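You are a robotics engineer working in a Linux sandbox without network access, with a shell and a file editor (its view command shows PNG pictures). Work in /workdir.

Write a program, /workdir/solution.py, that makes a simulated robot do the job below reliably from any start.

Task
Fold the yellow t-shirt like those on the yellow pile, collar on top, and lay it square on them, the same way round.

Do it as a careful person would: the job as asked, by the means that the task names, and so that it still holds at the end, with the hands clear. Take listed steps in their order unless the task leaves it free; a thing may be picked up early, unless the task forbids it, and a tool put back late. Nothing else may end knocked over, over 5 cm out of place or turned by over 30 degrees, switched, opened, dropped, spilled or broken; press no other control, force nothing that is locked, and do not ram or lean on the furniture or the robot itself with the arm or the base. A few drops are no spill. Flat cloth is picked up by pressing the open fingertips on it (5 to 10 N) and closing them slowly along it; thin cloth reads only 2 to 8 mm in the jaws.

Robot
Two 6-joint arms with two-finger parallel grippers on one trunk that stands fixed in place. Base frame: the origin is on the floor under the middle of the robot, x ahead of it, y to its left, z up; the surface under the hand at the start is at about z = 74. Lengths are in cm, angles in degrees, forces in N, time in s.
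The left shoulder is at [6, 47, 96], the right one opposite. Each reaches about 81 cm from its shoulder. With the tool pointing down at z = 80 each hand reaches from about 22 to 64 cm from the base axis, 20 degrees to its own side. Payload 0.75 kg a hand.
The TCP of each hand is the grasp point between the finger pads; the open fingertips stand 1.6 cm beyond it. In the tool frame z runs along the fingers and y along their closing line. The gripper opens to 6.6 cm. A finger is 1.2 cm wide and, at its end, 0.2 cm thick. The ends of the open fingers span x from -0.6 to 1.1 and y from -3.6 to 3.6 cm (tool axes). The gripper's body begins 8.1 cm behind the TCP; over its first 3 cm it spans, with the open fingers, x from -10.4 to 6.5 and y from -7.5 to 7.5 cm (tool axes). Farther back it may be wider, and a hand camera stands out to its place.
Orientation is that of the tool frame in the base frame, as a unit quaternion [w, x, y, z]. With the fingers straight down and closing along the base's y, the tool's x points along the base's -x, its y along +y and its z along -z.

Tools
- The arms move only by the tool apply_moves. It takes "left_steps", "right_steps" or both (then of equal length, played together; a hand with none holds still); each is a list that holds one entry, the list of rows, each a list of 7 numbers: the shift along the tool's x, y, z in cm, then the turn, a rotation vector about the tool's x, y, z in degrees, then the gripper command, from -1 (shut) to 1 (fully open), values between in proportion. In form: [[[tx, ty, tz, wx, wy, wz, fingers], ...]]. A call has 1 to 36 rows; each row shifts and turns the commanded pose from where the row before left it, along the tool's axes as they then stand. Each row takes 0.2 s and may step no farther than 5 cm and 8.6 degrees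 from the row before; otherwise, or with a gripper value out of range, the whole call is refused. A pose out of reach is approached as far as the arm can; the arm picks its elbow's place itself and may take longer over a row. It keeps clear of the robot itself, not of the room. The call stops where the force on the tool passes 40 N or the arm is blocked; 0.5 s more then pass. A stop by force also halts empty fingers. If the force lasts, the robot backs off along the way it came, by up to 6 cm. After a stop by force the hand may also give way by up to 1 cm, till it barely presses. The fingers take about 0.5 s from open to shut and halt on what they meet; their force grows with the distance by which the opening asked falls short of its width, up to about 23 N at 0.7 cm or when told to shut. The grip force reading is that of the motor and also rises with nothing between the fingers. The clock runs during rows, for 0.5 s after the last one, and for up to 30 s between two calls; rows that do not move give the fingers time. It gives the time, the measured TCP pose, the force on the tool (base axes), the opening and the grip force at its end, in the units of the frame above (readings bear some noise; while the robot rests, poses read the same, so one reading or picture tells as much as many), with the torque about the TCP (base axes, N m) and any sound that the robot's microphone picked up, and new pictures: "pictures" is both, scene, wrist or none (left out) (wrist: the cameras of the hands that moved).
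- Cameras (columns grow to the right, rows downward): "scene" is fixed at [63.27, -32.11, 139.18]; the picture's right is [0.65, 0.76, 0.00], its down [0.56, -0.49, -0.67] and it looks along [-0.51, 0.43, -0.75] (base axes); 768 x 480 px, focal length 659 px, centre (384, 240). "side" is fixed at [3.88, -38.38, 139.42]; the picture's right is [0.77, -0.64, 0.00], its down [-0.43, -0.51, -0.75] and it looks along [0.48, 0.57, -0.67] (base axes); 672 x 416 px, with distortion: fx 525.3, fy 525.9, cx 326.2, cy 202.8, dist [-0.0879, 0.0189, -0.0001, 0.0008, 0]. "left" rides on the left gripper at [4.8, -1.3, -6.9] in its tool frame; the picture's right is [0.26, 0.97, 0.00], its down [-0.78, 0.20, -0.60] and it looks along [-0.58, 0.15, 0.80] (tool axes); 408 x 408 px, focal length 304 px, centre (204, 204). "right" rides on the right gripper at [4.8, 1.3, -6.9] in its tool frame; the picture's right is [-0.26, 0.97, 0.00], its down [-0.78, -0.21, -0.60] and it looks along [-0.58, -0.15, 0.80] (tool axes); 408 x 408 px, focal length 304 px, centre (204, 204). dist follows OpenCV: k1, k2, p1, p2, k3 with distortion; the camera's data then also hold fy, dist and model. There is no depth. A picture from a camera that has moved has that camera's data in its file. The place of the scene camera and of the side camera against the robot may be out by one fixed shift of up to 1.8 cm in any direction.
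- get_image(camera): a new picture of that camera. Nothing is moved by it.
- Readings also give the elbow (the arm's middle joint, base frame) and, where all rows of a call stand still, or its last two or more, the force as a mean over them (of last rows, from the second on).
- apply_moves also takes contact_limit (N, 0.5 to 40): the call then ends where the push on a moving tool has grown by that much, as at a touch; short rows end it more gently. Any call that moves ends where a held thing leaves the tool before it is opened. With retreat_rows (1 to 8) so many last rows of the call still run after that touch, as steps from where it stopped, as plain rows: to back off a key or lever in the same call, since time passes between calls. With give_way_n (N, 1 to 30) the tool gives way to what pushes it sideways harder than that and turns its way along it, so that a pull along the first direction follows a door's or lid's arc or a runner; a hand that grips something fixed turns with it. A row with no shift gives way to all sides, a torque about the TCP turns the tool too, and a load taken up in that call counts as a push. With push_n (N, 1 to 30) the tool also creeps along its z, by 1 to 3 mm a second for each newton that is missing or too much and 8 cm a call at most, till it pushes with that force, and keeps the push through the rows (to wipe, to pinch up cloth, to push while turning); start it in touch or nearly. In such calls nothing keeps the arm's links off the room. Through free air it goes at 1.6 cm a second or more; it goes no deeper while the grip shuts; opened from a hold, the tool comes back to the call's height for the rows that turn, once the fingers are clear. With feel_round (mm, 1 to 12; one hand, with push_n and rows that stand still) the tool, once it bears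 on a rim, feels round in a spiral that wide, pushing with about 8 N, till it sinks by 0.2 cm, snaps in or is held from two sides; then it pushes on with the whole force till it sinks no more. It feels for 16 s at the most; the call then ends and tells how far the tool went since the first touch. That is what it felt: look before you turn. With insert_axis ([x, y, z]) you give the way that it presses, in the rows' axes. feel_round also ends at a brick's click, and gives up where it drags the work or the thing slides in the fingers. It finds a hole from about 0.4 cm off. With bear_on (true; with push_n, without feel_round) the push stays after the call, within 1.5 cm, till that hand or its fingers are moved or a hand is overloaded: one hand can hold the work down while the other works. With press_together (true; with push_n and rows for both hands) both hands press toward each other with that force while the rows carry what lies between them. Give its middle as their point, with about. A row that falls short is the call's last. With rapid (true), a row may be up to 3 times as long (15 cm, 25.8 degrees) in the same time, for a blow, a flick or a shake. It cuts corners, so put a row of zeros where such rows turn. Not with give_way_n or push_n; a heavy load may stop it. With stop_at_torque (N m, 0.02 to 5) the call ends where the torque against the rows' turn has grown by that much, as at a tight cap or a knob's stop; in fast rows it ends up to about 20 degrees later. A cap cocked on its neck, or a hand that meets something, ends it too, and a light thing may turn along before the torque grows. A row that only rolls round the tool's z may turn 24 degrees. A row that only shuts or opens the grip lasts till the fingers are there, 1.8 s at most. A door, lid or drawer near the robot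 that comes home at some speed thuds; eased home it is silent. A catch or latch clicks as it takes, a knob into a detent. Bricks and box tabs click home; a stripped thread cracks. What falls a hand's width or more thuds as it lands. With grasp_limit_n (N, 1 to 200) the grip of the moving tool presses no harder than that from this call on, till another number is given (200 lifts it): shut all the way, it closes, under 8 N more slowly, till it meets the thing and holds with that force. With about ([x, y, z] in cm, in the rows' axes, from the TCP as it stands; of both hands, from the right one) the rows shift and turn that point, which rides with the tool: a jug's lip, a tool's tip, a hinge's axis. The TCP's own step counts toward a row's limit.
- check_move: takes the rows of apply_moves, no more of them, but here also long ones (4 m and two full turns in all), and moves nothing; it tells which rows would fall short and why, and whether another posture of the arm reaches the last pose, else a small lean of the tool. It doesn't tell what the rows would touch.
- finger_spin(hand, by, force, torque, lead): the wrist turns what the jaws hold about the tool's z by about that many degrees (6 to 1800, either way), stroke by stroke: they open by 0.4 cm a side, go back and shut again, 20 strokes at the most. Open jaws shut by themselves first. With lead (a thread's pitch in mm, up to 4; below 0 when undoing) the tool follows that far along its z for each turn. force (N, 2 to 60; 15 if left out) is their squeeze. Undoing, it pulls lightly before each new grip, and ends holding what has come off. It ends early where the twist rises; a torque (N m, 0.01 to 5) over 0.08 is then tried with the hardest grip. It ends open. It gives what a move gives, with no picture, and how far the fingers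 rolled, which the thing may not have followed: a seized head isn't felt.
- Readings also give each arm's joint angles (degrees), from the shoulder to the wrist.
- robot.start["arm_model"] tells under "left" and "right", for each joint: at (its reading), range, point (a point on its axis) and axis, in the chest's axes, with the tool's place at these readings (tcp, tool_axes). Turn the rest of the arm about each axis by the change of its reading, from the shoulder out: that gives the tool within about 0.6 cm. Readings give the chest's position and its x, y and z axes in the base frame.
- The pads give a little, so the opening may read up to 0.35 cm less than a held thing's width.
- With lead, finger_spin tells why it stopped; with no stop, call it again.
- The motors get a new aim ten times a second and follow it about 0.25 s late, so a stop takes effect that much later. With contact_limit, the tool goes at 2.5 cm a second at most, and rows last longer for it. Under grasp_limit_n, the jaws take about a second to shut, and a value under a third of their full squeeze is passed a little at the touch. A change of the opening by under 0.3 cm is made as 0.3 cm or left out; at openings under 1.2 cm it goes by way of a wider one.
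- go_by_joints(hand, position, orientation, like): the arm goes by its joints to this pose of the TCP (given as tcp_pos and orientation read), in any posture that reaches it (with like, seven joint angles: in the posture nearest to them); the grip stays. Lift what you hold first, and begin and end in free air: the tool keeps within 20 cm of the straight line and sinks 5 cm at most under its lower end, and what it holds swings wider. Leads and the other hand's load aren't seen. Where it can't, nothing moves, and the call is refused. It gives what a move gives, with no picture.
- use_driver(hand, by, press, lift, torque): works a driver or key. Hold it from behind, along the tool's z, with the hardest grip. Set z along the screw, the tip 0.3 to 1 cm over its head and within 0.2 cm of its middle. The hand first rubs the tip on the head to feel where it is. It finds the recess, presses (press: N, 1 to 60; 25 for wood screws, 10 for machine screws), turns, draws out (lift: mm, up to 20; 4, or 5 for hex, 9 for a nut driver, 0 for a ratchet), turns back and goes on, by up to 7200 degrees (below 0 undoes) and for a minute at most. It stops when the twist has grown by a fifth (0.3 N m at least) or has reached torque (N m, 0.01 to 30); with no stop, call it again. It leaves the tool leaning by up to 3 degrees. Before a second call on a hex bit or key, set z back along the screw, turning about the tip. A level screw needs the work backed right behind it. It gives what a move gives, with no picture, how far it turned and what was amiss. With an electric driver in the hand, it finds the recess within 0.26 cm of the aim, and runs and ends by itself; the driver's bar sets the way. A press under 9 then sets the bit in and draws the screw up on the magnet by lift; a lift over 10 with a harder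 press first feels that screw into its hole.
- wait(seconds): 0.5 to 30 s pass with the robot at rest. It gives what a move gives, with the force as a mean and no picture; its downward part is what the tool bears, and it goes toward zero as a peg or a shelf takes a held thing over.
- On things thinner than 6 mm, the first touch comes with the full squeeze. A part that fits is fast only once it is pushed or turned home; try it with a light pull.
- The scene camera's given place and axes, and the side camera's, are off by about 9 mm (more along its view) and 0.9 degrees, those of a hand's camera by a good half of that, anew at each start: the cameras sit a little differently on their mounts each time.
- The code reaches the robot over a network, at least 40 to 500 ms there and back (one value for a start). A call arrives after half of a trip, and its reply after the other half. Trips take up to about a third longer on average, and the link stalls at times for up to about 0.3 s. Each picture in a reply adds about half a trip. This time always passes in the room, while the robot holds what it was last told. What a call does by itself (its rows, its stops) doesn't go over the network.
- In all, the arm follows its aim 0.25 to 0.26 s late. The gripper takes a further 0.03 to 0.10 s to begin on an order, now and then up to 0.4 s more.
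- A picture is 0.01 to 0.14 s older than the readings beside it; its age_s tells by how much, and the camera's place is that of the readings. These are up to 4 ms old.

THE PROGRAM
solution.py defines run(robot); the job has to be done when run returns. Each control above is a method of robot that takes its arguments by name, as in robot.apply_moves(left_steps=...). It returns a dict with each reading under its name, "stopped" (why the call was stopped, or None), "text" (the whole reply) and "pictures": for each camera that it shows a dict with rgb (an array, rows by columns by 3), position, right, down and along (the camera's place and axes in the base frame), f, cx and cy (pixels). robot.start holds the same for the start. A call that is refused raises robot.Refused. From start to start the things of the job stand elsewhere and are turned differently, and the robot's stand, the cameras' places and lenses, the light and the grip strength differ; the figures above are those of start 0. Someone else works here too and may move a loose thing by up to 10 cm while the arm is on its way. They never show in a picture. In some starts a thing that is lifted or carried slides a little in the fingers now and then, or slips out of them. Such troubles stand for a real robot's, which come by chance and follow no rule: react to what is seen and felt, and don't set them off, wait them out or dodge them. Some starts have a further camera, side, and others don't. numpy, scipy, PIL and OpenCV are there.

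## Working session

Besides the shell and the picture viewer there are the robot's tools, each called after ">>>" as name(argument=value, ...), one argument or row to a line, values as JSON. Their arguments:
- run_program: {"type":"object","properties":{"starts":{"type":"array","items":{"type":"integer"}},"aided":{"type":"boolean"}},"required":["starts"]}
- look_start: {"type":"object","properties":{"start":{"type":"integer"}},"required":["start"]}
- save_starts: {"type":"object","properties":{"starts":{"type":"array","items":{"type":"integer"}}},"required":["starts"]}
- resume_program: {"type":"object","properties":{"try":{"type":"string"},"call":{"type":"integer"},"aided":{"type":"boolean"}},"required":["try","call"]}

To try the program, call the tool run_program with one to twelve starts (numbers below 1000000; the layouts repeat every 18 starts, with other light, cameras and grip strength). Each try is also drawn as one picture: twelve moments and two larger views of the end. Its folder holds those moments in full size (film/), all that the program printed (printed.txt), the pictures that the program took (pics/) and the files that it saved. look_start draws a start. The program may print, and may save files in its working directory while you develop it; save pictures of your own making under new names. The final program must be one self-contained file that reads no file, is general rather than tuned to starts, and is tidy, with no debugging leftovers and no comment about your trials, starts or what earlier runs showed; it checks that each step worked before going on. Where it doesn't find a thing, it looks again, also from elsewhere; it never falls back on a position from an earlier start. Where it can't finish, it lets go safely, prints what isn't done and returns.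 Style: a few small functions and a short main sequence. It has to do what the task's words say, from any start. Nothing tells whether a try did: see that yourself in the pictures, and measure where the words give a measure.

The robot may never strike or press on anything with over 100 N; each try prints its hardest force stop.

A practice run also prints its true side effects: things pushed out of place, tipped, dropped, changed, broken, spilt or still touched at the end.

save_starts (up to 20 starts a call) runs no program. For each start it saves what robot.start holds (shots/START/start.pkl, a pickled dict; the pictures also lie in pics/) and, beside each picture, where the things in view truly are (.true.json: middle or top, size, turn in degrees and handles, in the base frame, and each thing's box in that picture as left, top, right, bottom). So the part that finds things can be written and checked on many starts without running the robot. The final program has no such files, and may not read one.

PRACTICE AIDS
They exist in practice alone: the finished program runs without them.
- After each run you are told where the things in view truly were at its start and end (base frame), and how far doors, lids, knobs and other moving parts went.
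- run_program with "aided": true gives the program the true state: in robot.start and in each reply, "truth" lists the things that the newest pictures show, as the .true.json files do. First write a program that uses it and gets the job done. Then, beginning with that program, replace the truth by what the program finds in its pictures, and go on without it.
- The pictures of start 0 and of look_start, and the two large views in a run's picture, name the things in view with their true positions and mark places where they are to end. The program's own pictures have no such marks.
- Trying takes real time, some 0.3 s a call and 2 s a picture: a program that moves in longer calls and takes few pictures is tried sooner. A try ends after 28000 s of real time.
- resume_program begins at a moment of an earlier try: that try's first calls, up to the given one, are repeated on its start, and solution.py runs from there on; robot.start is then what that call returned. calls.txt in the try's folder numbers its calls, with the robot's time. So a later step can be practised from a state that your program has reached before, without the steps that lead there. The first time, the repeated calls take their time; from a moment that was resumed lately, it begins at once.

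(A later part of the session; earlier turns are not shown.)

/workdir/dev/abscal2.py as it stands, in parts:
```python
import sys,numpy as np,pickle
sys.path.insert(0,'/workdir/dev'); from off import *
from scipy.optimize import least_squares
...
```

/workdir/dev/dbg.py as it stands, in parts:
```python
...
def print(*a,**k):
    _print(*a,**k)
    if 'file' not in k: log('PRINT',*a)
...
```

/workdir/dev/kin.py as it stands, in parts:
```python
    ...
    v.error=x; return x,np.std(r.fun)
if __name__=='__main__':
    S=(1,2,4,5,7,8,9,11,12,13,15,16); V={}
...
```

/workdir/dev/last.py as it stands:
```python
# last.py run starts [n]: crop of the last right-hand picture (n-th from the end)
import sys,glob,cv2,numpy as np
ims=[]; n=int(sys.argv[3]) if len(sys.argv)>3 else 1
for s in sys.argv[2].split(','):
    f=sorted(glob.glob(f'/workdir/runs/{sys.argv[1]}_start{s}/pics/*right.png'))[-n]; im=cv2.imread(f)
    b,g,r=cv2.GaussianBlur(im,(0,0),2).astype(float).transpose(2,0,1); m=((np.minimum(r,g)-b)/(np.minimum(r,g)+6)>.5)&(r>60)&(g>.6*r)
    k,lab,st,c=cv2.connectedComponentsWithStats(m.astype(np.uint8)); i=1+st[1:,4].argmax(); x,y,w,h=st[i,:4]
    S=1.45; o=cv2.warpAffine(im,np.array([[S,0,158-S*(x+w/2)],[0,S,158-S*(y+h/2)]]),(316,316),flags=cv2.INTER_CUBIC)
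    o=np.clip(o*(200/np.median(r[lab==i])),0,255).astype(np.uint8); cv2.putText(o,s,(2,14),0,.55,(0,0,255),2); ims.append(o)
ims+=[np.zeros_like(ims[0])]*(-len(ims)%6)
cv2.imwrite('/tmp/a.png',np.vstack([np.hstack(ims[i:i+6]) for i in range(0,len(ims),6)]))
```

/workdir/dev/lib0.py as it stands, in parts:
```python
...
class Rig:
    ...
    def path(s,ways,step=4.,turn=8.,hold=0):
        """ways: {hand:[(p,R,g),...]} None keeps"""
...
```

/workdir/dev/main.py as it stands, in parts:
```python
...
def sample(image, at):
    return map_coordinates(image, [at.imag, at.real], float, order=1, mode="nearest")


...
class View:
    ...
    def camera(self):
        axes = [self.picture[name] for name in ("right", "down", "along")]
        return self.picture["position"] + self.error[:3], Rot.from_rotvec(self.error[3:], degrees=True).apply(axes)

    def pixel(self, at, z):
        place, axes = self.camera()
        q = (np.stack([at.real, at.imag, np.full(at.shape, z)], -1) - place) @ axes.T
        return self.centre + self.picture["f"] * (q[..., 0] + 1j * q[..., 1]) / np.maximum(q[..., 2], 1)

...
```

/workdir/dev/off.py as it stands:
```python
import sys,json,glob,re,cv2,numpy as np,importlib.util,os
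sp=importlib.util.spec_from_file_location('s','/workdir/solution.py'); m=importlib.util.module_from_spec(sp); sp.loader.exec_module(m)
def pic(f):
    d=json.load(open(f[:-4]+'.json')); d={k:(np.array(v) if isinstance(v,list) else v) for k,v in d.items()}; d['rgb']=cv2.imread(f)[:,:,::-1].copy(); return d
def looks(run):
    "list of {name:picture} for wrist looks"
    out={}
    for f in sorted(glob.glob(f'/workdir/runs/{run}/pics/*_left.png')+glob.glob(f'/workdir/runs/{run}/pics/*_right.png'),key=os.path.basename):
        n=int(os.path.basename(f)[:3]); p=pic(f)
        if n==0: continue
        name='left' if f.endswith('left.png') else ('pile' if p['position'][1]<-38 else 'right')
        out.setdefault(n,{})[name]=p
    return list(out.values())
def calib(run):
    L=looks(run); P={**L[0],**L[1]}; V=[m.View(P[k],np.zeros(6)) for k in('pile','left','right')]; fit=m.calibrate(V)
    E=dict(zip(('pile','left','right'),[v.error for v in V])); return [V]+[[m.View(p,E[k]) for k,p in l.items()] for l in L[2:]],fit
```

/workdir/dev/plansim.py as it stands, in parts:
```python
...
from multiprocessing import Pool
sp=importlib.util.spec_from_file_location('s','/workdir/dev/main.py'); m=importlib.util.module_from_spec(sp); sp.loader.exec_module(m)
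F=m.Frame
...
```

>>> run_program(
  starts=[126,127,128,130,131,132,135,137,138,139,140,142],
  aided=false,
)

```text
start 126: the program ran to its end; ended at 399 s after 163 calls; force stops 0; side effects: none; picture: runs/036_start126/film.png
truly, at the start (base frame, cm): yellow t-shirt middle [42.2, -7.2, 74.2], its own corners (two of the hem, then the upper outer ends) [[66.1, -22.8, 74.2], [64.6, 10.4, 74.2], [29.6, 17.4, 74.3], [31.9, -33.0, 74.3]], the middle of its top edge [21.9, -8.2, 74.2], 100% lying open; beadable pen middle [40.8, 40.0, 83.0], turned -90.0 degrees; round bead middle [30.5, 35.2, 75.7], turned -74.0 degrees; letter cube middle [26.1, 32.8, 75.6], turned -86.0 degrees; letter cube middle [26.1, 37.6, 75.6], turned -90.0 degrees; pin board middle [28.3, 40.0, 74.7], turned -90.0 degrees; folded yellow t-shirt middle [37.2, -45.5, 77.1], turned -57.0 degrees; folded yellow t-shirt middle [37.5, -46.6, 75.0], turned -59.0 degrees; leaflet middle [74.2, 36.5, 87.3], turned -90.0 degrees
truly, at the end (base frame, cm): yellow t-shirt middle [37.0, -46.4, 79.4], its own corners (two of the hem, then the upper outer ends) [[45.6, -40.9, 78.6], [45.9, -49.8, 79.5], [39.7, -40.4, 79.7], [38.6, -43.7, 80.3]], the middle of its top edge [47.0, -40.1, 78.3], 29% lying open; folded yellow t-shirt middle [37.7, -45.2, 77.1], turned -65.0 degrees; folded yellow t-shirt middle [37.7, -45.2, 75.0], turned -65.0 degrees; pin board middle [28.3, 40.0, 74.7], turned -90.0 degrees
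A move was cut short: stopped in row 1 (left hand): the force on the tool changed by as much as was asked; the commanded pose now lies on the row's line, as far along as the tool got

start 127: the program ran to its end; ended at 405 s after 148 calls; force stops 0; side effects: none; picture: runs/036_start127/film.png
truly, at the start (base frame, cm): yellow t-shirt middle [41.7, 2.0, 74.2], its own corners (two of the hem, then the upper outer ends) [[65.7, -13.5, 74.2], [63.9, 19.8, 74.2], [28.9, 26.6, 74.3], [31.5, -23.8, 74.3]], the middle of its top edge [21.4, 0.9, 74.2], 100% lying open; folded yellow t-shirt middle [42.4, -41.2, 77.1], turned -121.0 degrees; folded yellow t-shirt middle [41.7, -41.4, 75.0], turned -124.0 degrees; beadable pen middle [40.8, 45.0, 83.0], turned -90.0 degrees; letter cube middle [26.1, 37.8, 75.6], turned -86.0 degrees; round bead middle [30.5, 40.2, 75.7], turned -74.0 degrees; letter cube middle [26.1, 42.6, 75.6], turned -90.0 degrees; end ball middle [30.5, 45.0, 75.7], turned -90.0 degrees; pin board middle [28.3, 45.0, 74.7], turned -90.0 degrees; letter cube middle [26.1, 47.4, 75.6], turned -94.0 degrees; round bead middle [30.5, 49.8, 75.7], turned -82.0 degrees; letter cube middle [26.1, 52.2, 75.6], turned -98.0 degrees
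truly, at the end (base frame, cm): yellow t-shirt middle [40.4, -41.1, 79.4], its own corners (two of the hem, then the upper outer ends) [[49.9, -40.9, 79.0], [41.8, -45.9, 79.8], [46.0, -39.7, 80.1], [44.7, -47.5, 79.3]], the middle of its top edge [50.2, -46.8, 78.3], 29% lying open; folded yellow t-shirt middle [41.5, -42.6, 77.1], turned -114.0 degrees; letter cube middle [26.1, 37.8, 75.6], turned -86.0 degrees; round bead middle [30.5, 40.2, 75.7], turned -74.0 degrees; folded yellow t-shirt middle [42.5, -41.4, 75.0], turned -117.0 degrees; beadable pen middle [40.8, 45.0, 83.0], turned -90.0 degrees

start 128: the program ran to its end; ended at 346 s after 130 calls; force stops 0; side effects: none; picture: runs/036_start128/film.png
truly, at the start (base frame, cm): yellow t-shirt middle [41.7, 2.0, 74.2], its own corners (two of the hem, then the upper outer ends) [[65.7, -13.4, 74.2], [63.9, 19.8, 74.2], [28.9, 26.6, 74.3], [31.5, -23.8, 74.3]], the middle of its top edge [21.4, 0.9, 74.2], 100% lying open; round bead middle [30.5, 40.2, 75.7], turned -74.0 degrees; beadable pen middle [40.8, 45.0, 83.0], turned -90.0 degrees; letter cube middle [26.1, 42.6, 75.6], turned -90.0 degrees; end ball middle [30.5, 45.0, 75.7], turned -90.0 degrees; folded yellow t-shirt middle [34.1, -44.0, 77.1], turned -75.0 degrees; pin board middle [28.3, 45.0, 74.7], turned -90.0 degrees; folded yellow t-shirt middle [34.3, -44.3, 75.0], turned -77.0 degrees; letter cube middle [26.1, 47.4, 75.6], turned -94.0 degrees; round bead middle [30.5, 49.8, 75.7], turned -82.0 degrees; letter cube middle [26.1, 52.2, 75.6], turned -98.0 degrees
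truly, at the end (base frame, cm): yellow t-shirt middle [33.8, -44.5, 79.5], its own corners (two of the hem, then the upper outer ends) [[37.5, -35.6, 80.0], [39.4, -46.1, 79.6], [38.0, -41.2, 79.0], [37.0, -46.6, 80.1]], the middle of its top edge [45.5, -44.8, 78.3], 29% lying open; folded yellow t-shirt middle [34.1, -44.8, 77.1], turned -83.0 degrees; folded yellow t-shirt middle [34.6, -43.0, 75.0], turned -82.0 degrees; round bead middle [30.5, 40.2, 75.7], turned -74.0 degrees; beadable pen middle [40.8, 45.0, 83.0], turned -90.0 degrees; letter cube middle [26.1, 42.6, 75.6], turned -90.0 degrees
A move was cut short: stopped in row 1 (right hand): the force on the tool changed by as much as was asked; the commanded pose now lies on the row's line, as far along as the tool got

start 130: the program ran to its end; ended at 468 s after 186 calls; force stops 0; side effects: none; picture: runs/036_start130/film.png
truly, at the start (base frame, cm): yellow t-shirt middle [46.7, -8.0, 74.2], its own corners (two of the hem, then the upper outer ends) [[70.7, -23.4, 74.2], [68.9, 9.8, 74.2], [33.9, 16.6, 74.3], [36.5, -33.8, 74.3]], the middle of its top edge [26.4, -9.1, 74.2], 100% lying open; letter cube middle [31.1, 27.8, 75.6], turned -86.0 degrees; round bead middle [35.5, 30.2, 75.7], turned -74.0 degrees; letter cube middle [31.1, 32.6, 75.6], turned -90.0 degrees; beadable pen middle [45.8, 35.0, 83.0], turned -90.0 degrees; end ball middle [35.5, 35.0, 75.7], turned -90.0 degrees; pin board middle [33.3, 35.0, 74.7], turned -90.0 degrees; letter cube middle [31.1, 37.4, 75.6], turned -94.0 degrees; round bead middle [35.5, 39.8, 75.7], turned -82.0 degrees; letter cube middle [31.1, 42.2, 75.6], turned -98.0 degrees
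truly, at the end (base frame, cm): yellow t-shirt middle [54.8, -51.0, 79.5], its own corners (two of the hem, then the upper outer ends) [[60.7, -49.9, 79.7], [54.9, -55.9, 79.2], [59.9, -48.0, 79.7], [57.6, -56.9, 79.8]], the middle of its top edge [65.4, -54.7, 78.3], 27% lying open; letter cube middle [31.1, 27.8, 75.6], turned -86.0 degrees; letter cube middle [31.1, 32.6, 75.6], turned -90.0 degrees; round bead middle [35.5, 30.2, 75.7], turned -74.0 degrees; beadable pen middle [45.8, 35.0, 83.0], turned -90.0 degrees; end ball middle [35.5, 35.0, 75.7], turned -90.0 degrees; letter cube middle [31.1, 37.4, 75.6], turned -94.0 degrees; pin board middle [33.3, 35.0, 74.7], turned -90.0 degrees

start 131: the program ran to its end; ended at 453 s after 148 calls; force stops 0; side effects: none; picture: runs/036_start131/film.png
truly, at the start (base frame, cm): yellow t-shirt middle [41.7, 2.0, 74.2], its own corners (two of the hem, then the upper outer ends) [[65.7, -13.5, 74.2], [63.9, 19.8, 74.2], [28.9, 26.6, 74.3], [31.5, -23.8, 74.3]], the middle of its top edge [21.4, 0.9, 74.2], 100% lying open; letter cube middle [26.1, 37.8, 75.6], turned -86.0 degrees; round bead middle [30.5, 40.2, 75.7], turned -74.0 degrees; beadable pen middle [40.8, 45.0, 83.0], turned -90.0 degrees; letter cube middle [26.1, 42.6, 75.6], turned -90.0 degrees; end ball middle [30.5, 45.0, 75.7], turned -90.0 degrees; folded yellow t-shirt middle [38.7, -43.3, 77.1], turned -117.0 degrees; pin board middle [28.3, 45.0, 74.7], turned -90.0 degrees; folded yellow t-shirt middle [38.1, -43.5, 75.0], turned -120.0 degrees; letter cube middle [26.1, 47.4, 75.6], turned -94.0 degrees; round bead middle [30.5, 49.8, 75.7], turned -82.0 degrees
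truly, at the end (base frame, cm): yellow t-shirt middle [37.8, -43.6, 79.4], its own corners (two of the hem, then the upper outer ends) [[47.2, -42.8, 78.9], [37.8, -49.0, 79.2], [44.7, -41.3, 80.1], [41.9, -49.3, 79.4]], the middle of its top edge [47.8, -48.2, 76.9], 29% lying open; folded yellow t-shirt middle [37.3, -42.0, 77.1], turned -117.0 degrees; letter cube middle [26.1, 37.8, 75.6], turned -86.0 degrees; folded yellow t-shirt middle [39.2, -42.3, 75.0], turned -117.0 degrees; round bead middle [30.5, 40.2, 75.7], turned -74.0 degrees; beadable pen middle [40.8, 45.0, 83.0], turned -90.0 degrees

start 132: the program ran to its end; ended at 398 s after 147 calls; force stops 0; side effects: none; picture: runs/036_start132/film.png
truly, at the start (base frame, cm): yellow t-shirt middle [41.7, 2.0, 74.2], its own corners (two of the hem, then the upper outer ends) [[65.7, -13.4, 74.2], [63.9, 19.8, 74.2], [28.9, 26.6, 74.3], [31.5, -23.8, 74.3]], the middle of its top edge [21.4, 0.9, 74.2], 100% lying open; letter cube middle [26.1, 37.8, 75.6], turned -86.0 degrees; round bead middle [30.5, 40.2, 75.7], turned -74.0 degrees; beadable pen middle [40.8, 45.0, 83.0], turned -90.0 degrees; letter cube middle [26.1, 42.6, 75.6], turned -90.0 degrees; folded yellow t-shirt middle [50.5, -37.5, 77.1], turned -76.0 degrees; pin board middle [28.3, 45.0, 74.7], turned -90.0 degrees; folded yellow t-shirt middle [50.7, -37.7, 75.0], turned -79.0 degrees
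truly, at the end (base frame, cm): yellow t-shirt middle [49.6, -39.7, 79.3], its own corners (two of the hem, then the upper outer ends) [[51.9, -32.0, 79.5], [59.5, -42.5, 79.0], [53.0, -34.7, 79.5], [56.1, -40.5, 78.7]], the middle of its top edge [60.5, -37.3, 78.3], 30% lying open; letter cube middle [26.1, 37.8, 75.6], turned -86.0 degrees; round bead middle [30.5, 40.2, 75.7], turned -74.0 degrees; beadable pen middle [40.8, 45.0, 83.0], turned -90.0 degrees; letter cube middle [26.1, 42.6, 75.6], turned -90.0 degrees

start 135: the program ran to its end; ended at 419 s after 157 calls; force stops 0; side effects: none; picture: runs/036_start135/film.png
truly, at the start (base frame, cm): yellow t-shirt middle [41.7, 2.0, 74.2], its own corners (two of the hem, then the upper outer ends) [[65.7, -13.4, 74.2], [63.9, 19.8, 74.2], [28.9, 26.6, 74.3], [31.5, -23.8, 74.3]], the middle of its top edge [21.4, 0.9, 74.2], 100% lying open; folded yellow t-shirt middle [44.9, -42.2, 77.1], turned -114.0 degrees; folded yellow t-shirt middle [44.3, -42.4, 75.0], turned -117.0 degrees
truly, at the end (base frame, cm): yellow t-shirt middle [41.7, -42.2, 79.2], its own corners (two of the hem, then the upper outer ends) [[51.9, -41.8, 79.1], [49.4, -49.0, 79.1], [46.9, -40.3, 80.3], [45.0, -41.7, 79.9]], the middle of its top edge [52.3, -45.7, 78.3], 30% lying open; folded yellow t-shirt middle [42.5, -41.9, 77.1], turned -104.0 degrees; folded yellow t-shirt middle [42.9, -41.6, 75.0], turned -108.0 degrees

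start 137: the program ran to its end; ended at 437 s after 170 calls; force stops 0; side effects: none; picture: runs/036_start137/film.png
truly, at the start (base frame, cm): yellow t-shirt middle [46.7, -8.0, 74.2], its own corners (two of the hem, then the upper outer ends) [[70.7, -23.4, 74.2], [68.9, 9.8, 74.2], [33.9, 16.6, 74.3], [36.5, -33.8, 74.3]], the middle of its top edge [26.4, -9.1, 74.2], 100% lying open; letter cube middle [31.1, 27.8, 75.6], turned -86.0 degrees; round bead middle [35.5, 30.2, 75.7], turned -74.0 degrees; letter cube middle [31.1, 32.6, 75.6], turned -90.0 degrees; beadable pen middle [45.8, 35.0, 83.0], turned -90.0 degrees; end ball middle [35.5, 35.0, 75.7], turned -90.0 degrees; pin board middle [33.3, 35.0, 74.7], turned -90.0 degrees; letter cube middle [31.1, 37.4, 75.6], turned -94.0 degrees; round bead middle [35.5, 39.8, 75.7], turned -82.0 degrees; folded yellow t-shirt middle [58.3, -47.7, 77.1], turned -89.0 degrees; letter cube middle [31.1, 42.2, 75.6], turned -98.0 degrees; folded yellow t-shirt middle [58.2, -48.5, 75.0], turned -91.0 degrees
truly, at the end (base frame, cm): yellow t-shirt middle [56.8, -47.1, 79.6], its own corners (two of the hem, then the upper outer ends) [[49.0, -45.1, 80.0], [59.5, -48.3, 79.1], [62.0, -42.9, 79.0], [63.9, -50.3, 79.7]], the middle of its top edge [69.4, -45.7, 78.3], 28% lying open; letter cube middle [31.1, 27.8, 75.6], turned -86.0 degrees; letter cube middle [31.1, 32.6, 75.6], turned -90.0 degrees; round bead middle [35.5, 30.2, 75.7], turned -74.0 degrees; beadable pen middle [45.8, 35.0, 83.0], turned -90.0 degrees; end ball middle [35.5, 35.0, 75.7], turned -90.0 degrees; letter cube middle [31.1, 37.4, 75.6], turned -94.0 degrees; pin board middle [33.3, 35.0, 74.7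], turned -90.0 degrees; round bead middle [35.5, 39.8, 75.7], turned -82.0 degrees

start 138: the program ran to its end; ended at 321 s after 129 calls; force stops 0; side effects: none; picture: runs/036_start138/film.png
truly, at the start (base frame, cm): yellow t-shirt middle [41.7, 2.0, 74.2], its own corners (two of the hem, then the upper outer ends) [[65.7, -13.5, 74.2], [63.9, 19.8, 74.2], [28.9, 26.6, 74.3], [31.5, -23.8, 74.3]], the middle of its top edge [21.4, 0.9, 74.2], 100% lying open; letter cube middle [26.1, 37.8, 75.6], turned -86.0 degrees; round bead middle [30.5, 40.2, 75.7], turned -74.0 degrees; beadable pen middle [40.8, 45.0, 83.0], turned -90.0 degrees; letter cube middle [26.1, 42.6, 75.6], turned -90.0 degrees; pin board middle [28.3, 45.0, 74.7], turned -90.0 degrees; folded yellow t-shirt middle [41.6, -41.2, 77.1], turned -82.0 degrees; folded yellow t-shirt middle [41.8, -41.4, 75.0], turned -84.0 degrees
truly, at the end (base frame, cm): yellow t-shirt middle [39.4, -42.0, 79.4], its own corners (two of the hem, then the upper outer ends) [[47.1, -37.7, 79.0], [48.1, -47.4, 79.7], [44.8, -37.1, 79.5], [41.8, -42.0, 80.2]], the middle of its top edge [50.9, -41.1, 78.3], 29% lying open; folded yellow t-shirt middle [41.8, -41.4, 77.1], turned -84.0 degrees; letter cube middle [26.1, 37.8, 75.6], turned -86.0 degrees; folded yellow t-shirt middle [41.8, -40.8, 75.0], turned -86.0 degrees; round bead middle [30.5, 40.2, 75.7], turned -74.0 degrees; beadable pen middle [40.8, 45.0, 83.0], turned -90.0 degrees; letter cube middle [26.1, 42.6, 75.6], turned -90.0 degrees

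start 139: the program ran to its end; ended at 399 s after 144 calls; force stops 0; side effects: none; picture: runs/036_start139/film.png
truly, at the start (base frame, cm): yellow t-shirt middle [41.7, 2.0, 74.2], its own corners (two of the hem, then the upper outer ends) [[65.7, -13.5, 74.2], [63.9, 19.8, 74.2], [28.9, 26.6, 74.3], [31.5, -23.8, 74.3]], the middle of its top edge [21.4, 0.9, 74.2], 100% lying open; folded yellow t-shirt middle [35.8, -37.7, 77.1], turned -58.0 degrees; folded yellow t-shirt middle [36.1, -38.9, 75.0], turned -61.0 degrees; letter cube middle [26.1, 37.8, 75.6], turned -86.0 degrees; round bead middle [30.5, 40.2, 75.7], turned -74.0 degrees; beadable pen middle [40.8, 45.0, 83.0], turned -90.0 degrees; letter cube middle [26.1, 42.6, 75.6], turned -90.0 degrees; end ball middle [30.5, 45.0, 75.7], turned -90.0 degrees; pin board middle [28.3, 45.0, 74.7], turned -90.0 degrees; letter cube middle [26.1, 47.4, 75.6], turned -94.0 degrees
truly, at the end (base frame, cm): yellow t-shirt middle [35.2, -38.0, 79.4], its own corners (two of the hem, then the upper outer ends) [[43.2, -33.3, 79.1], [44.1, -38.2, 79.0], [37.3, -32.3, 79.5], [36.4, -38.1, 80.2]], the middle of its top edge [45.2, -32.6, 78.4], 28% lying open; folded yellow t-shirt middle [36.5, -37.8, 77.1], turned -66.0 degrees; folded yellow t-shirt middle [36.5, -37.2, 75.0], turned -68.0 degrees; letter cube middle [26.1, 37.8, 75.6], turned -86.0 degrees; round bead middle [30.5, 40.2, 75.7], turned -74.0 degrees; beadable pen middle [40.8, 45.0, 83.0], turned -90.0 degrees; letter cube middle [26.1, 42.6, 75.6], turned -90.0 degrees

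start 140: the program ran to its end; ended at 355 s after 131 calls; force stops 0; side effects: none; picture: runs/036_start140/film.png
truly, at the start (base frame, cm): yellow t-shirt middle [41.7, 2.0, 74.2], its own corners (two of the hem, then the upper outer ends) [[65.7, -13.5, 74.2], [63.9, 19.8, 74.2], [28.9, 26.6, 74.3], [31.5, -23.8, 74.3]], the middle of its top edge [21.4, 0.9, 74.2], 100% lying open; letter cube middle [26.1, 37.8, 75.6], turned -86.0 degrees; round bead middle [30.5, 40.2, 75.7], turned -74.0 degrees; folded yellow t-shirt middle [37.1, -38.7, 77.1], turned -88.0 degrees; beadable pen middle [40.8, 45.0, 83.0], turned -90.0 degrees; letter cube middle [26.1, 42.6, 75.6], turned -90.0 degrees; folded yellow t-shirt middle [37.0, -39.5, 75.0], turned -91.0 degrees; end ball middle [30.5, 45.0, 75.7], turned -90.0 degrees; pin board middle [28.3, 45.0, 74.7], turned -90.0 degrees; letter cube middle [26.1, 47.4, 75.6], turned -94.0 degrees; round bead middle [30.5, 49.8, 75.7], turned -82.0 degrees
truly, at the end (base frame, cm): yellow t-shirt middle [36.2, -38.6, 79.4], its own corners (two of the hem, then the upper outer ends) [[43.1, -33.5, 79.0], [38.7, -42.1, 79.2], [41.0, -35.7, 79.1], [40.2, -41.1, 80.8]], the middle of its top edge [47.9, -39.8, 78.3], 29% lying open; folded yellow t-shirt middle [37.8, -39.4, 77.1], turned -90.0 degrees; folded yellow t-shirt middle [37.8, -38.3, 75.0], turned -91.0 degrees; letter cube middle [26.1, 37.8, 75.6], turned -86.0 degrees; round bead middle [30.5, 40.2, 75.7], turned -74.0 degrees; beadable pen middle [40.8, 45.0, 83.0], turned -90.0 degrees

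start 142: the program ran to its end; ended at 373 s after 151 calls; force stops 0; side effects: none; picture: runs/036_start142/film.png
truly, at the start (base frame, cm): yellow t-shirt middle [41.7, -3.0, 74.2], its own corners (two of the hem, then the upper outer ends) [[65.7, -18.5, 74.2], [63.9, 14.8, 74.2], [28.9, 21.6, 74.3], [31.5, -28.8, 74.3]], the middle of its top edge [21.4, -4.1, 74.2], 100% lying open; letter cube middle [26.1, 32.8, 75.6], turned -86.0 degrees; round bead middle [30.5, 35.2, 75.7], turned -74.0 degrees; letter cube middle [26.1, 37.6, 75.6], turned -90.0 degrees; beadable pen middle [40.8, 40.0, 83.0], turned -90.0 degrees; folded yellow t-shirt middle [39.0, -47.8, 77.1], turned -103.0 degrees; end ball middle [30.5, 40.0, 75.7], turned -90.0 degrees; pin board middle [28.3, 40.0, 74.7], turned -90.0 degrees
truly, at the end (base frame, cm): yellow t-shirt middle [38.0, -48.1, 79.5], its own corners (two of the hem, then the upper outer ends) [[43.6, -44.3, 79.6], [46.3, -53.7, 79.1], [44.2, -44.2, 80.8], [42.4, -45.4, 80.8]], the middle of its top edge [48.5, -51.8, 78.3], 27% lying open; folded yellow t-shirt middle [39.4, -49.9, 77.1], turned -107.0 degrees; letter cube middle [26.1, 32.8, 75.6], turned -86.0 degrees; beadable pen middle [40.8, 40.0, 83.0], turned -90.0 degrees; round bead middle [30.5, 35.2, 75.7], turned -74.0 degrees; folded yellow t-shirt middle [39.7, -48.2, 75.0], turned -106.0 degrees; letter cube middle [26.1, 37.6, 75.6], turned -90.0 degrees; end ball middle [30.5, 40.0, 75.7], turned -90.0 degrees; letter cube middle [26.1, 42.4, 75.6], turned -94.0 degrees
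```

```bash
cd /workdir && S=126,127,128,130,131,132,135,137,138,139,140,142; python3 dev/last.py 036 $S; python3 - <<'E'
import numpy as np
D={126:((47.0,-40.1),(37.7,-45.2,-65),(45.6,-40.9),(45.9,-49.8),(37.0,-46.4)),127:((50.2,-46.8),(41.5,-42.6,-114),(49.9,-40.9),(41.8,-45.9),(40.4,-41.1)),128:((45.5,-44.8),(34.1,-44.8,-83),(37.5,-35.6),(39.4,-46.1),(33.8,-44.5)),131:((47.8,-48.2),(37.3,-42,-117),(47.2,-42.8),(37.8,-49),(37.8,-43.6)),135:((52.3,-45.7),(42.5,-41.9,-104),(51.9,-41.8),(49.4,-49),(41.7,-42.2)),138:((50.9,-41.1),(41.8,-41.4,-84),(47.1,-37.7),(48.1,-47.4),(39.4,-42)),139:((45.2,-32.6),(36.5,-37.8,-66),(43.2,-33.3),(44.1,-38.2),(35.2,-38)),140:((47.9,-39.8),(37.8,-39.4,-90),(43.1,-33.5),(38.7,-42.1),(36.2,-38.6)),142:((48.5,-51.8),(39.4,-49.9,-107),(43.6,-44.3),(46.3,-53.7),(38,-48.1))}
for s,(n,p,a,b,m) in D.items():
    f=lambda q:(complex(*q)-complex(*p[:2]))/np.exp(1j*np.radians(p[2]+90)); print(s,f'neck {f(n):.1f} hem {f(a):.0f} {f(b):.0f} middle {f(m):.1f}')
E
```

```text
126 neck 10.6+0.7j hem 9+1j 5-8j middle -1.1-0.8j
127 neck 9.7-0.3j hem 7+5j 2-3j middle -1.6+0.9j
128 neck 11.3-1.4j hem 4+9j 5-2j middle -0.3+0.3j
131 neck 12.2-0.8j hem 9+4j 4-6j middle 1.2-1.2j
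135 neck 10.4-1.3j hem 9+2j 8-5j middle -0.7-0.5j
138 neck 9.1-0.7j hem 6+3j 6-7j middle -2.4-0.3j
139 neck 10.1+1.2j hem 8+1j 7-3j middle -1.3+0.3j
140 neck 10.1-0.4j hem 5+6j 1-3j middle -1.6+0.8j
142 neck 9.3+0.8j hem 2+7j 8-2j middle -1.9+1.3j
```

View /tmp/a.png

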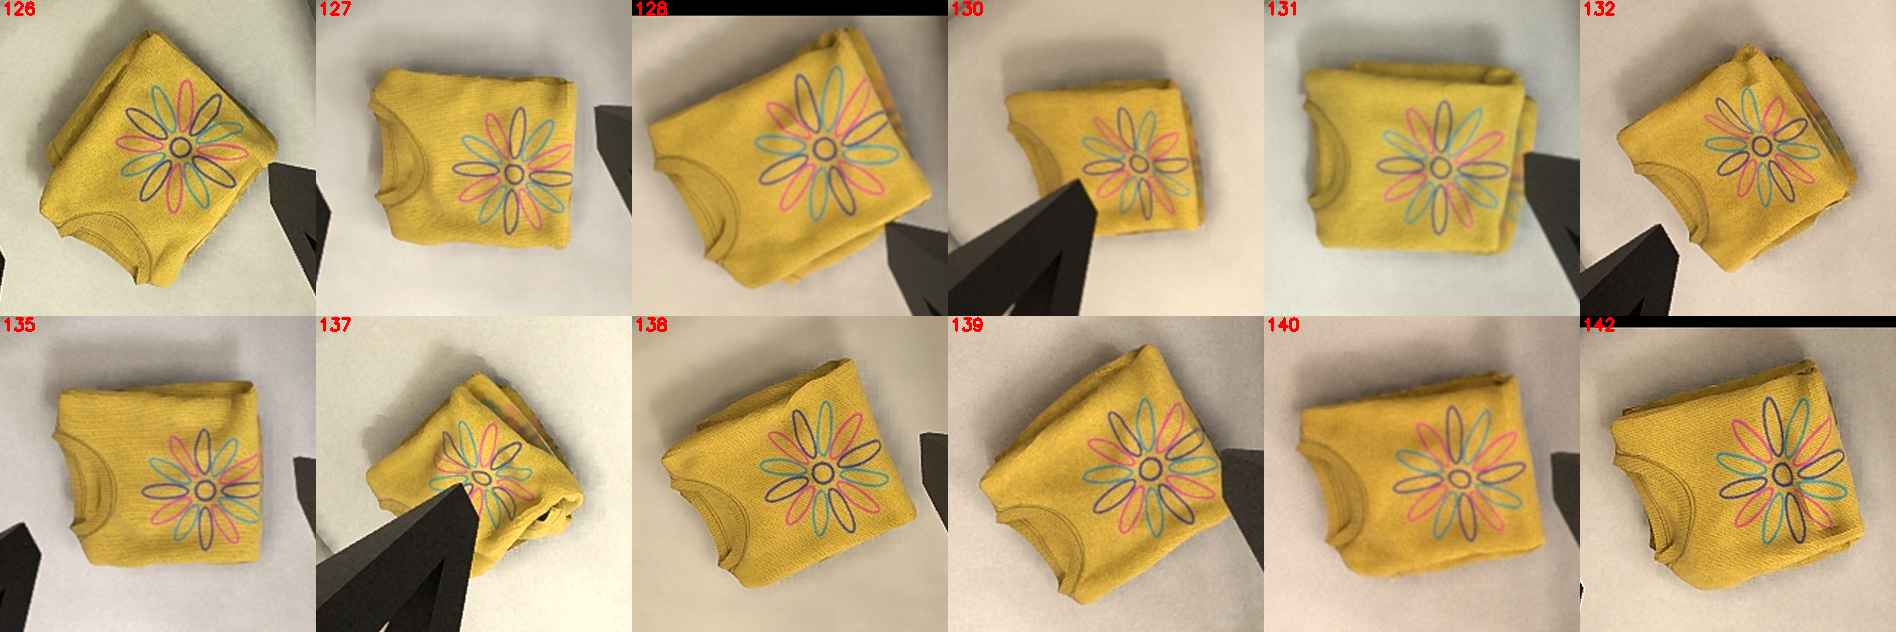

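```bash
cd /workdir && cat > dev/replay.py <<'E'
# replay.py run starts: top views of every two-hand look of a run without a log -> /tmp/a.png ; crops=lo:hi picks looks
import sys,os; sys.path.insert(0,'/workdir/dev')
import off; from off import *
sp=importlib.util.spec_from_file_location('s','/workdir/dev/main.py'); m=importlib.util.module_from_spec(sp); sp.loader.exec_module(m); off.m=m
def top(views,z,x,y,k=5):
    G=np.arange(x[1],x[0],-1/k)[:,None]+1j*np.arange(y[1],y[0],-1/k)[None,:]; out=np.zeros(G.shape+(3,)); W=np.zeros(G.shape)+1e-9
    for v in views:
        p=v.pixel(G,z); c=v.camera()[0]; w=(m.sample(v.hidden,p)==0)/(abs(G-c[0]-1j*c[1])**2+50**2)**4*1e14
        im=v.picture['rgb'].astype('f'); im=im*190/np.median(im[...,0][v.yellow]) if v.yellow.any() else im
        out+=cv2.remap(im,p.real.astype('f'),p.imag.astype('f'),cv2.INTER_CUBIC)*w[...,None]; W+=w
    im=np.clip(out/W[...,None],0,255).astype(np.uint8)
    for a in range(20,90,10):
        for b in range(-60,40,10): cv2.circle(im,(int((y[1]-b)*k),int((x[1]-a)*k)),1,(0,0,255),-1)
    return np.ascontiguousarray(im[:,:,::-1])
if __name__=='__main__':
    rows=[]
    for s in sys.argv[2].split(','):
        V,_=calib(f'{sys.argv[1]}_start{s}'); two=[v for v in V[1:] if len(v)==2]; ims=[]
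        for i,v in enumerate(two):
            if i in (3,5,7): continue
            im=top(v,74.6,(18,84),(-26,26) if i<3 else (-14,14),4.6); cv2.putText(im,f'{s} {i}',(2,12),0,.45,(0,0,200),1); ims.append(im)
        r=np.hstack(ims)[:,:1900]; rows.append(np.pad(r,((0,0),(0,1900-r.shape[1]),(0,0))))
    cv2.imwrite('/tmp/a.png',np.vstack(rows))
E
python3 dev/replay.py 036 137,131,126; cat runs/036_start137/calls.txt | cut -c1-110 | sed -n '1,3p;108,135p'
```

```text
1 0.9 s apply_moves
2 5.3 s apply_moves
3 6.4 s apply_moves
108 281.8 s apply_moves
109 283.9 s apply_moves
110 286.0 s apply_moves
111 287.0 s apply_moves
112 288.4 s apply_moves
113 291.3 s apply_moves
114 292.6 s apply_moves
115 295.6 s apply_moves
116 298.4 s apply_moves
117 302.5 s apply_moves
118 304.1 s apply_moves
119 306.1 s apply_moves
120 309.8 s apply_moves
121 316.2 s apply_moves
122 319.0 s apply_moves
123 323.4 s apply_moves
124 325.5 s apply_moves
125 329.4 s apply_moves
126 330.4 s apply_moves
127 333.6 s apply_moves
128 337.7 s apply_moves
129 339.2 s apply_moves
130 341.6 s apply_moves
131 342.8 s apply_moves
132 344.9 s apply_moves
133 347.0 s apply_moves
134 349.1 s apply_moves
135 351.2 s apply_moves
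```

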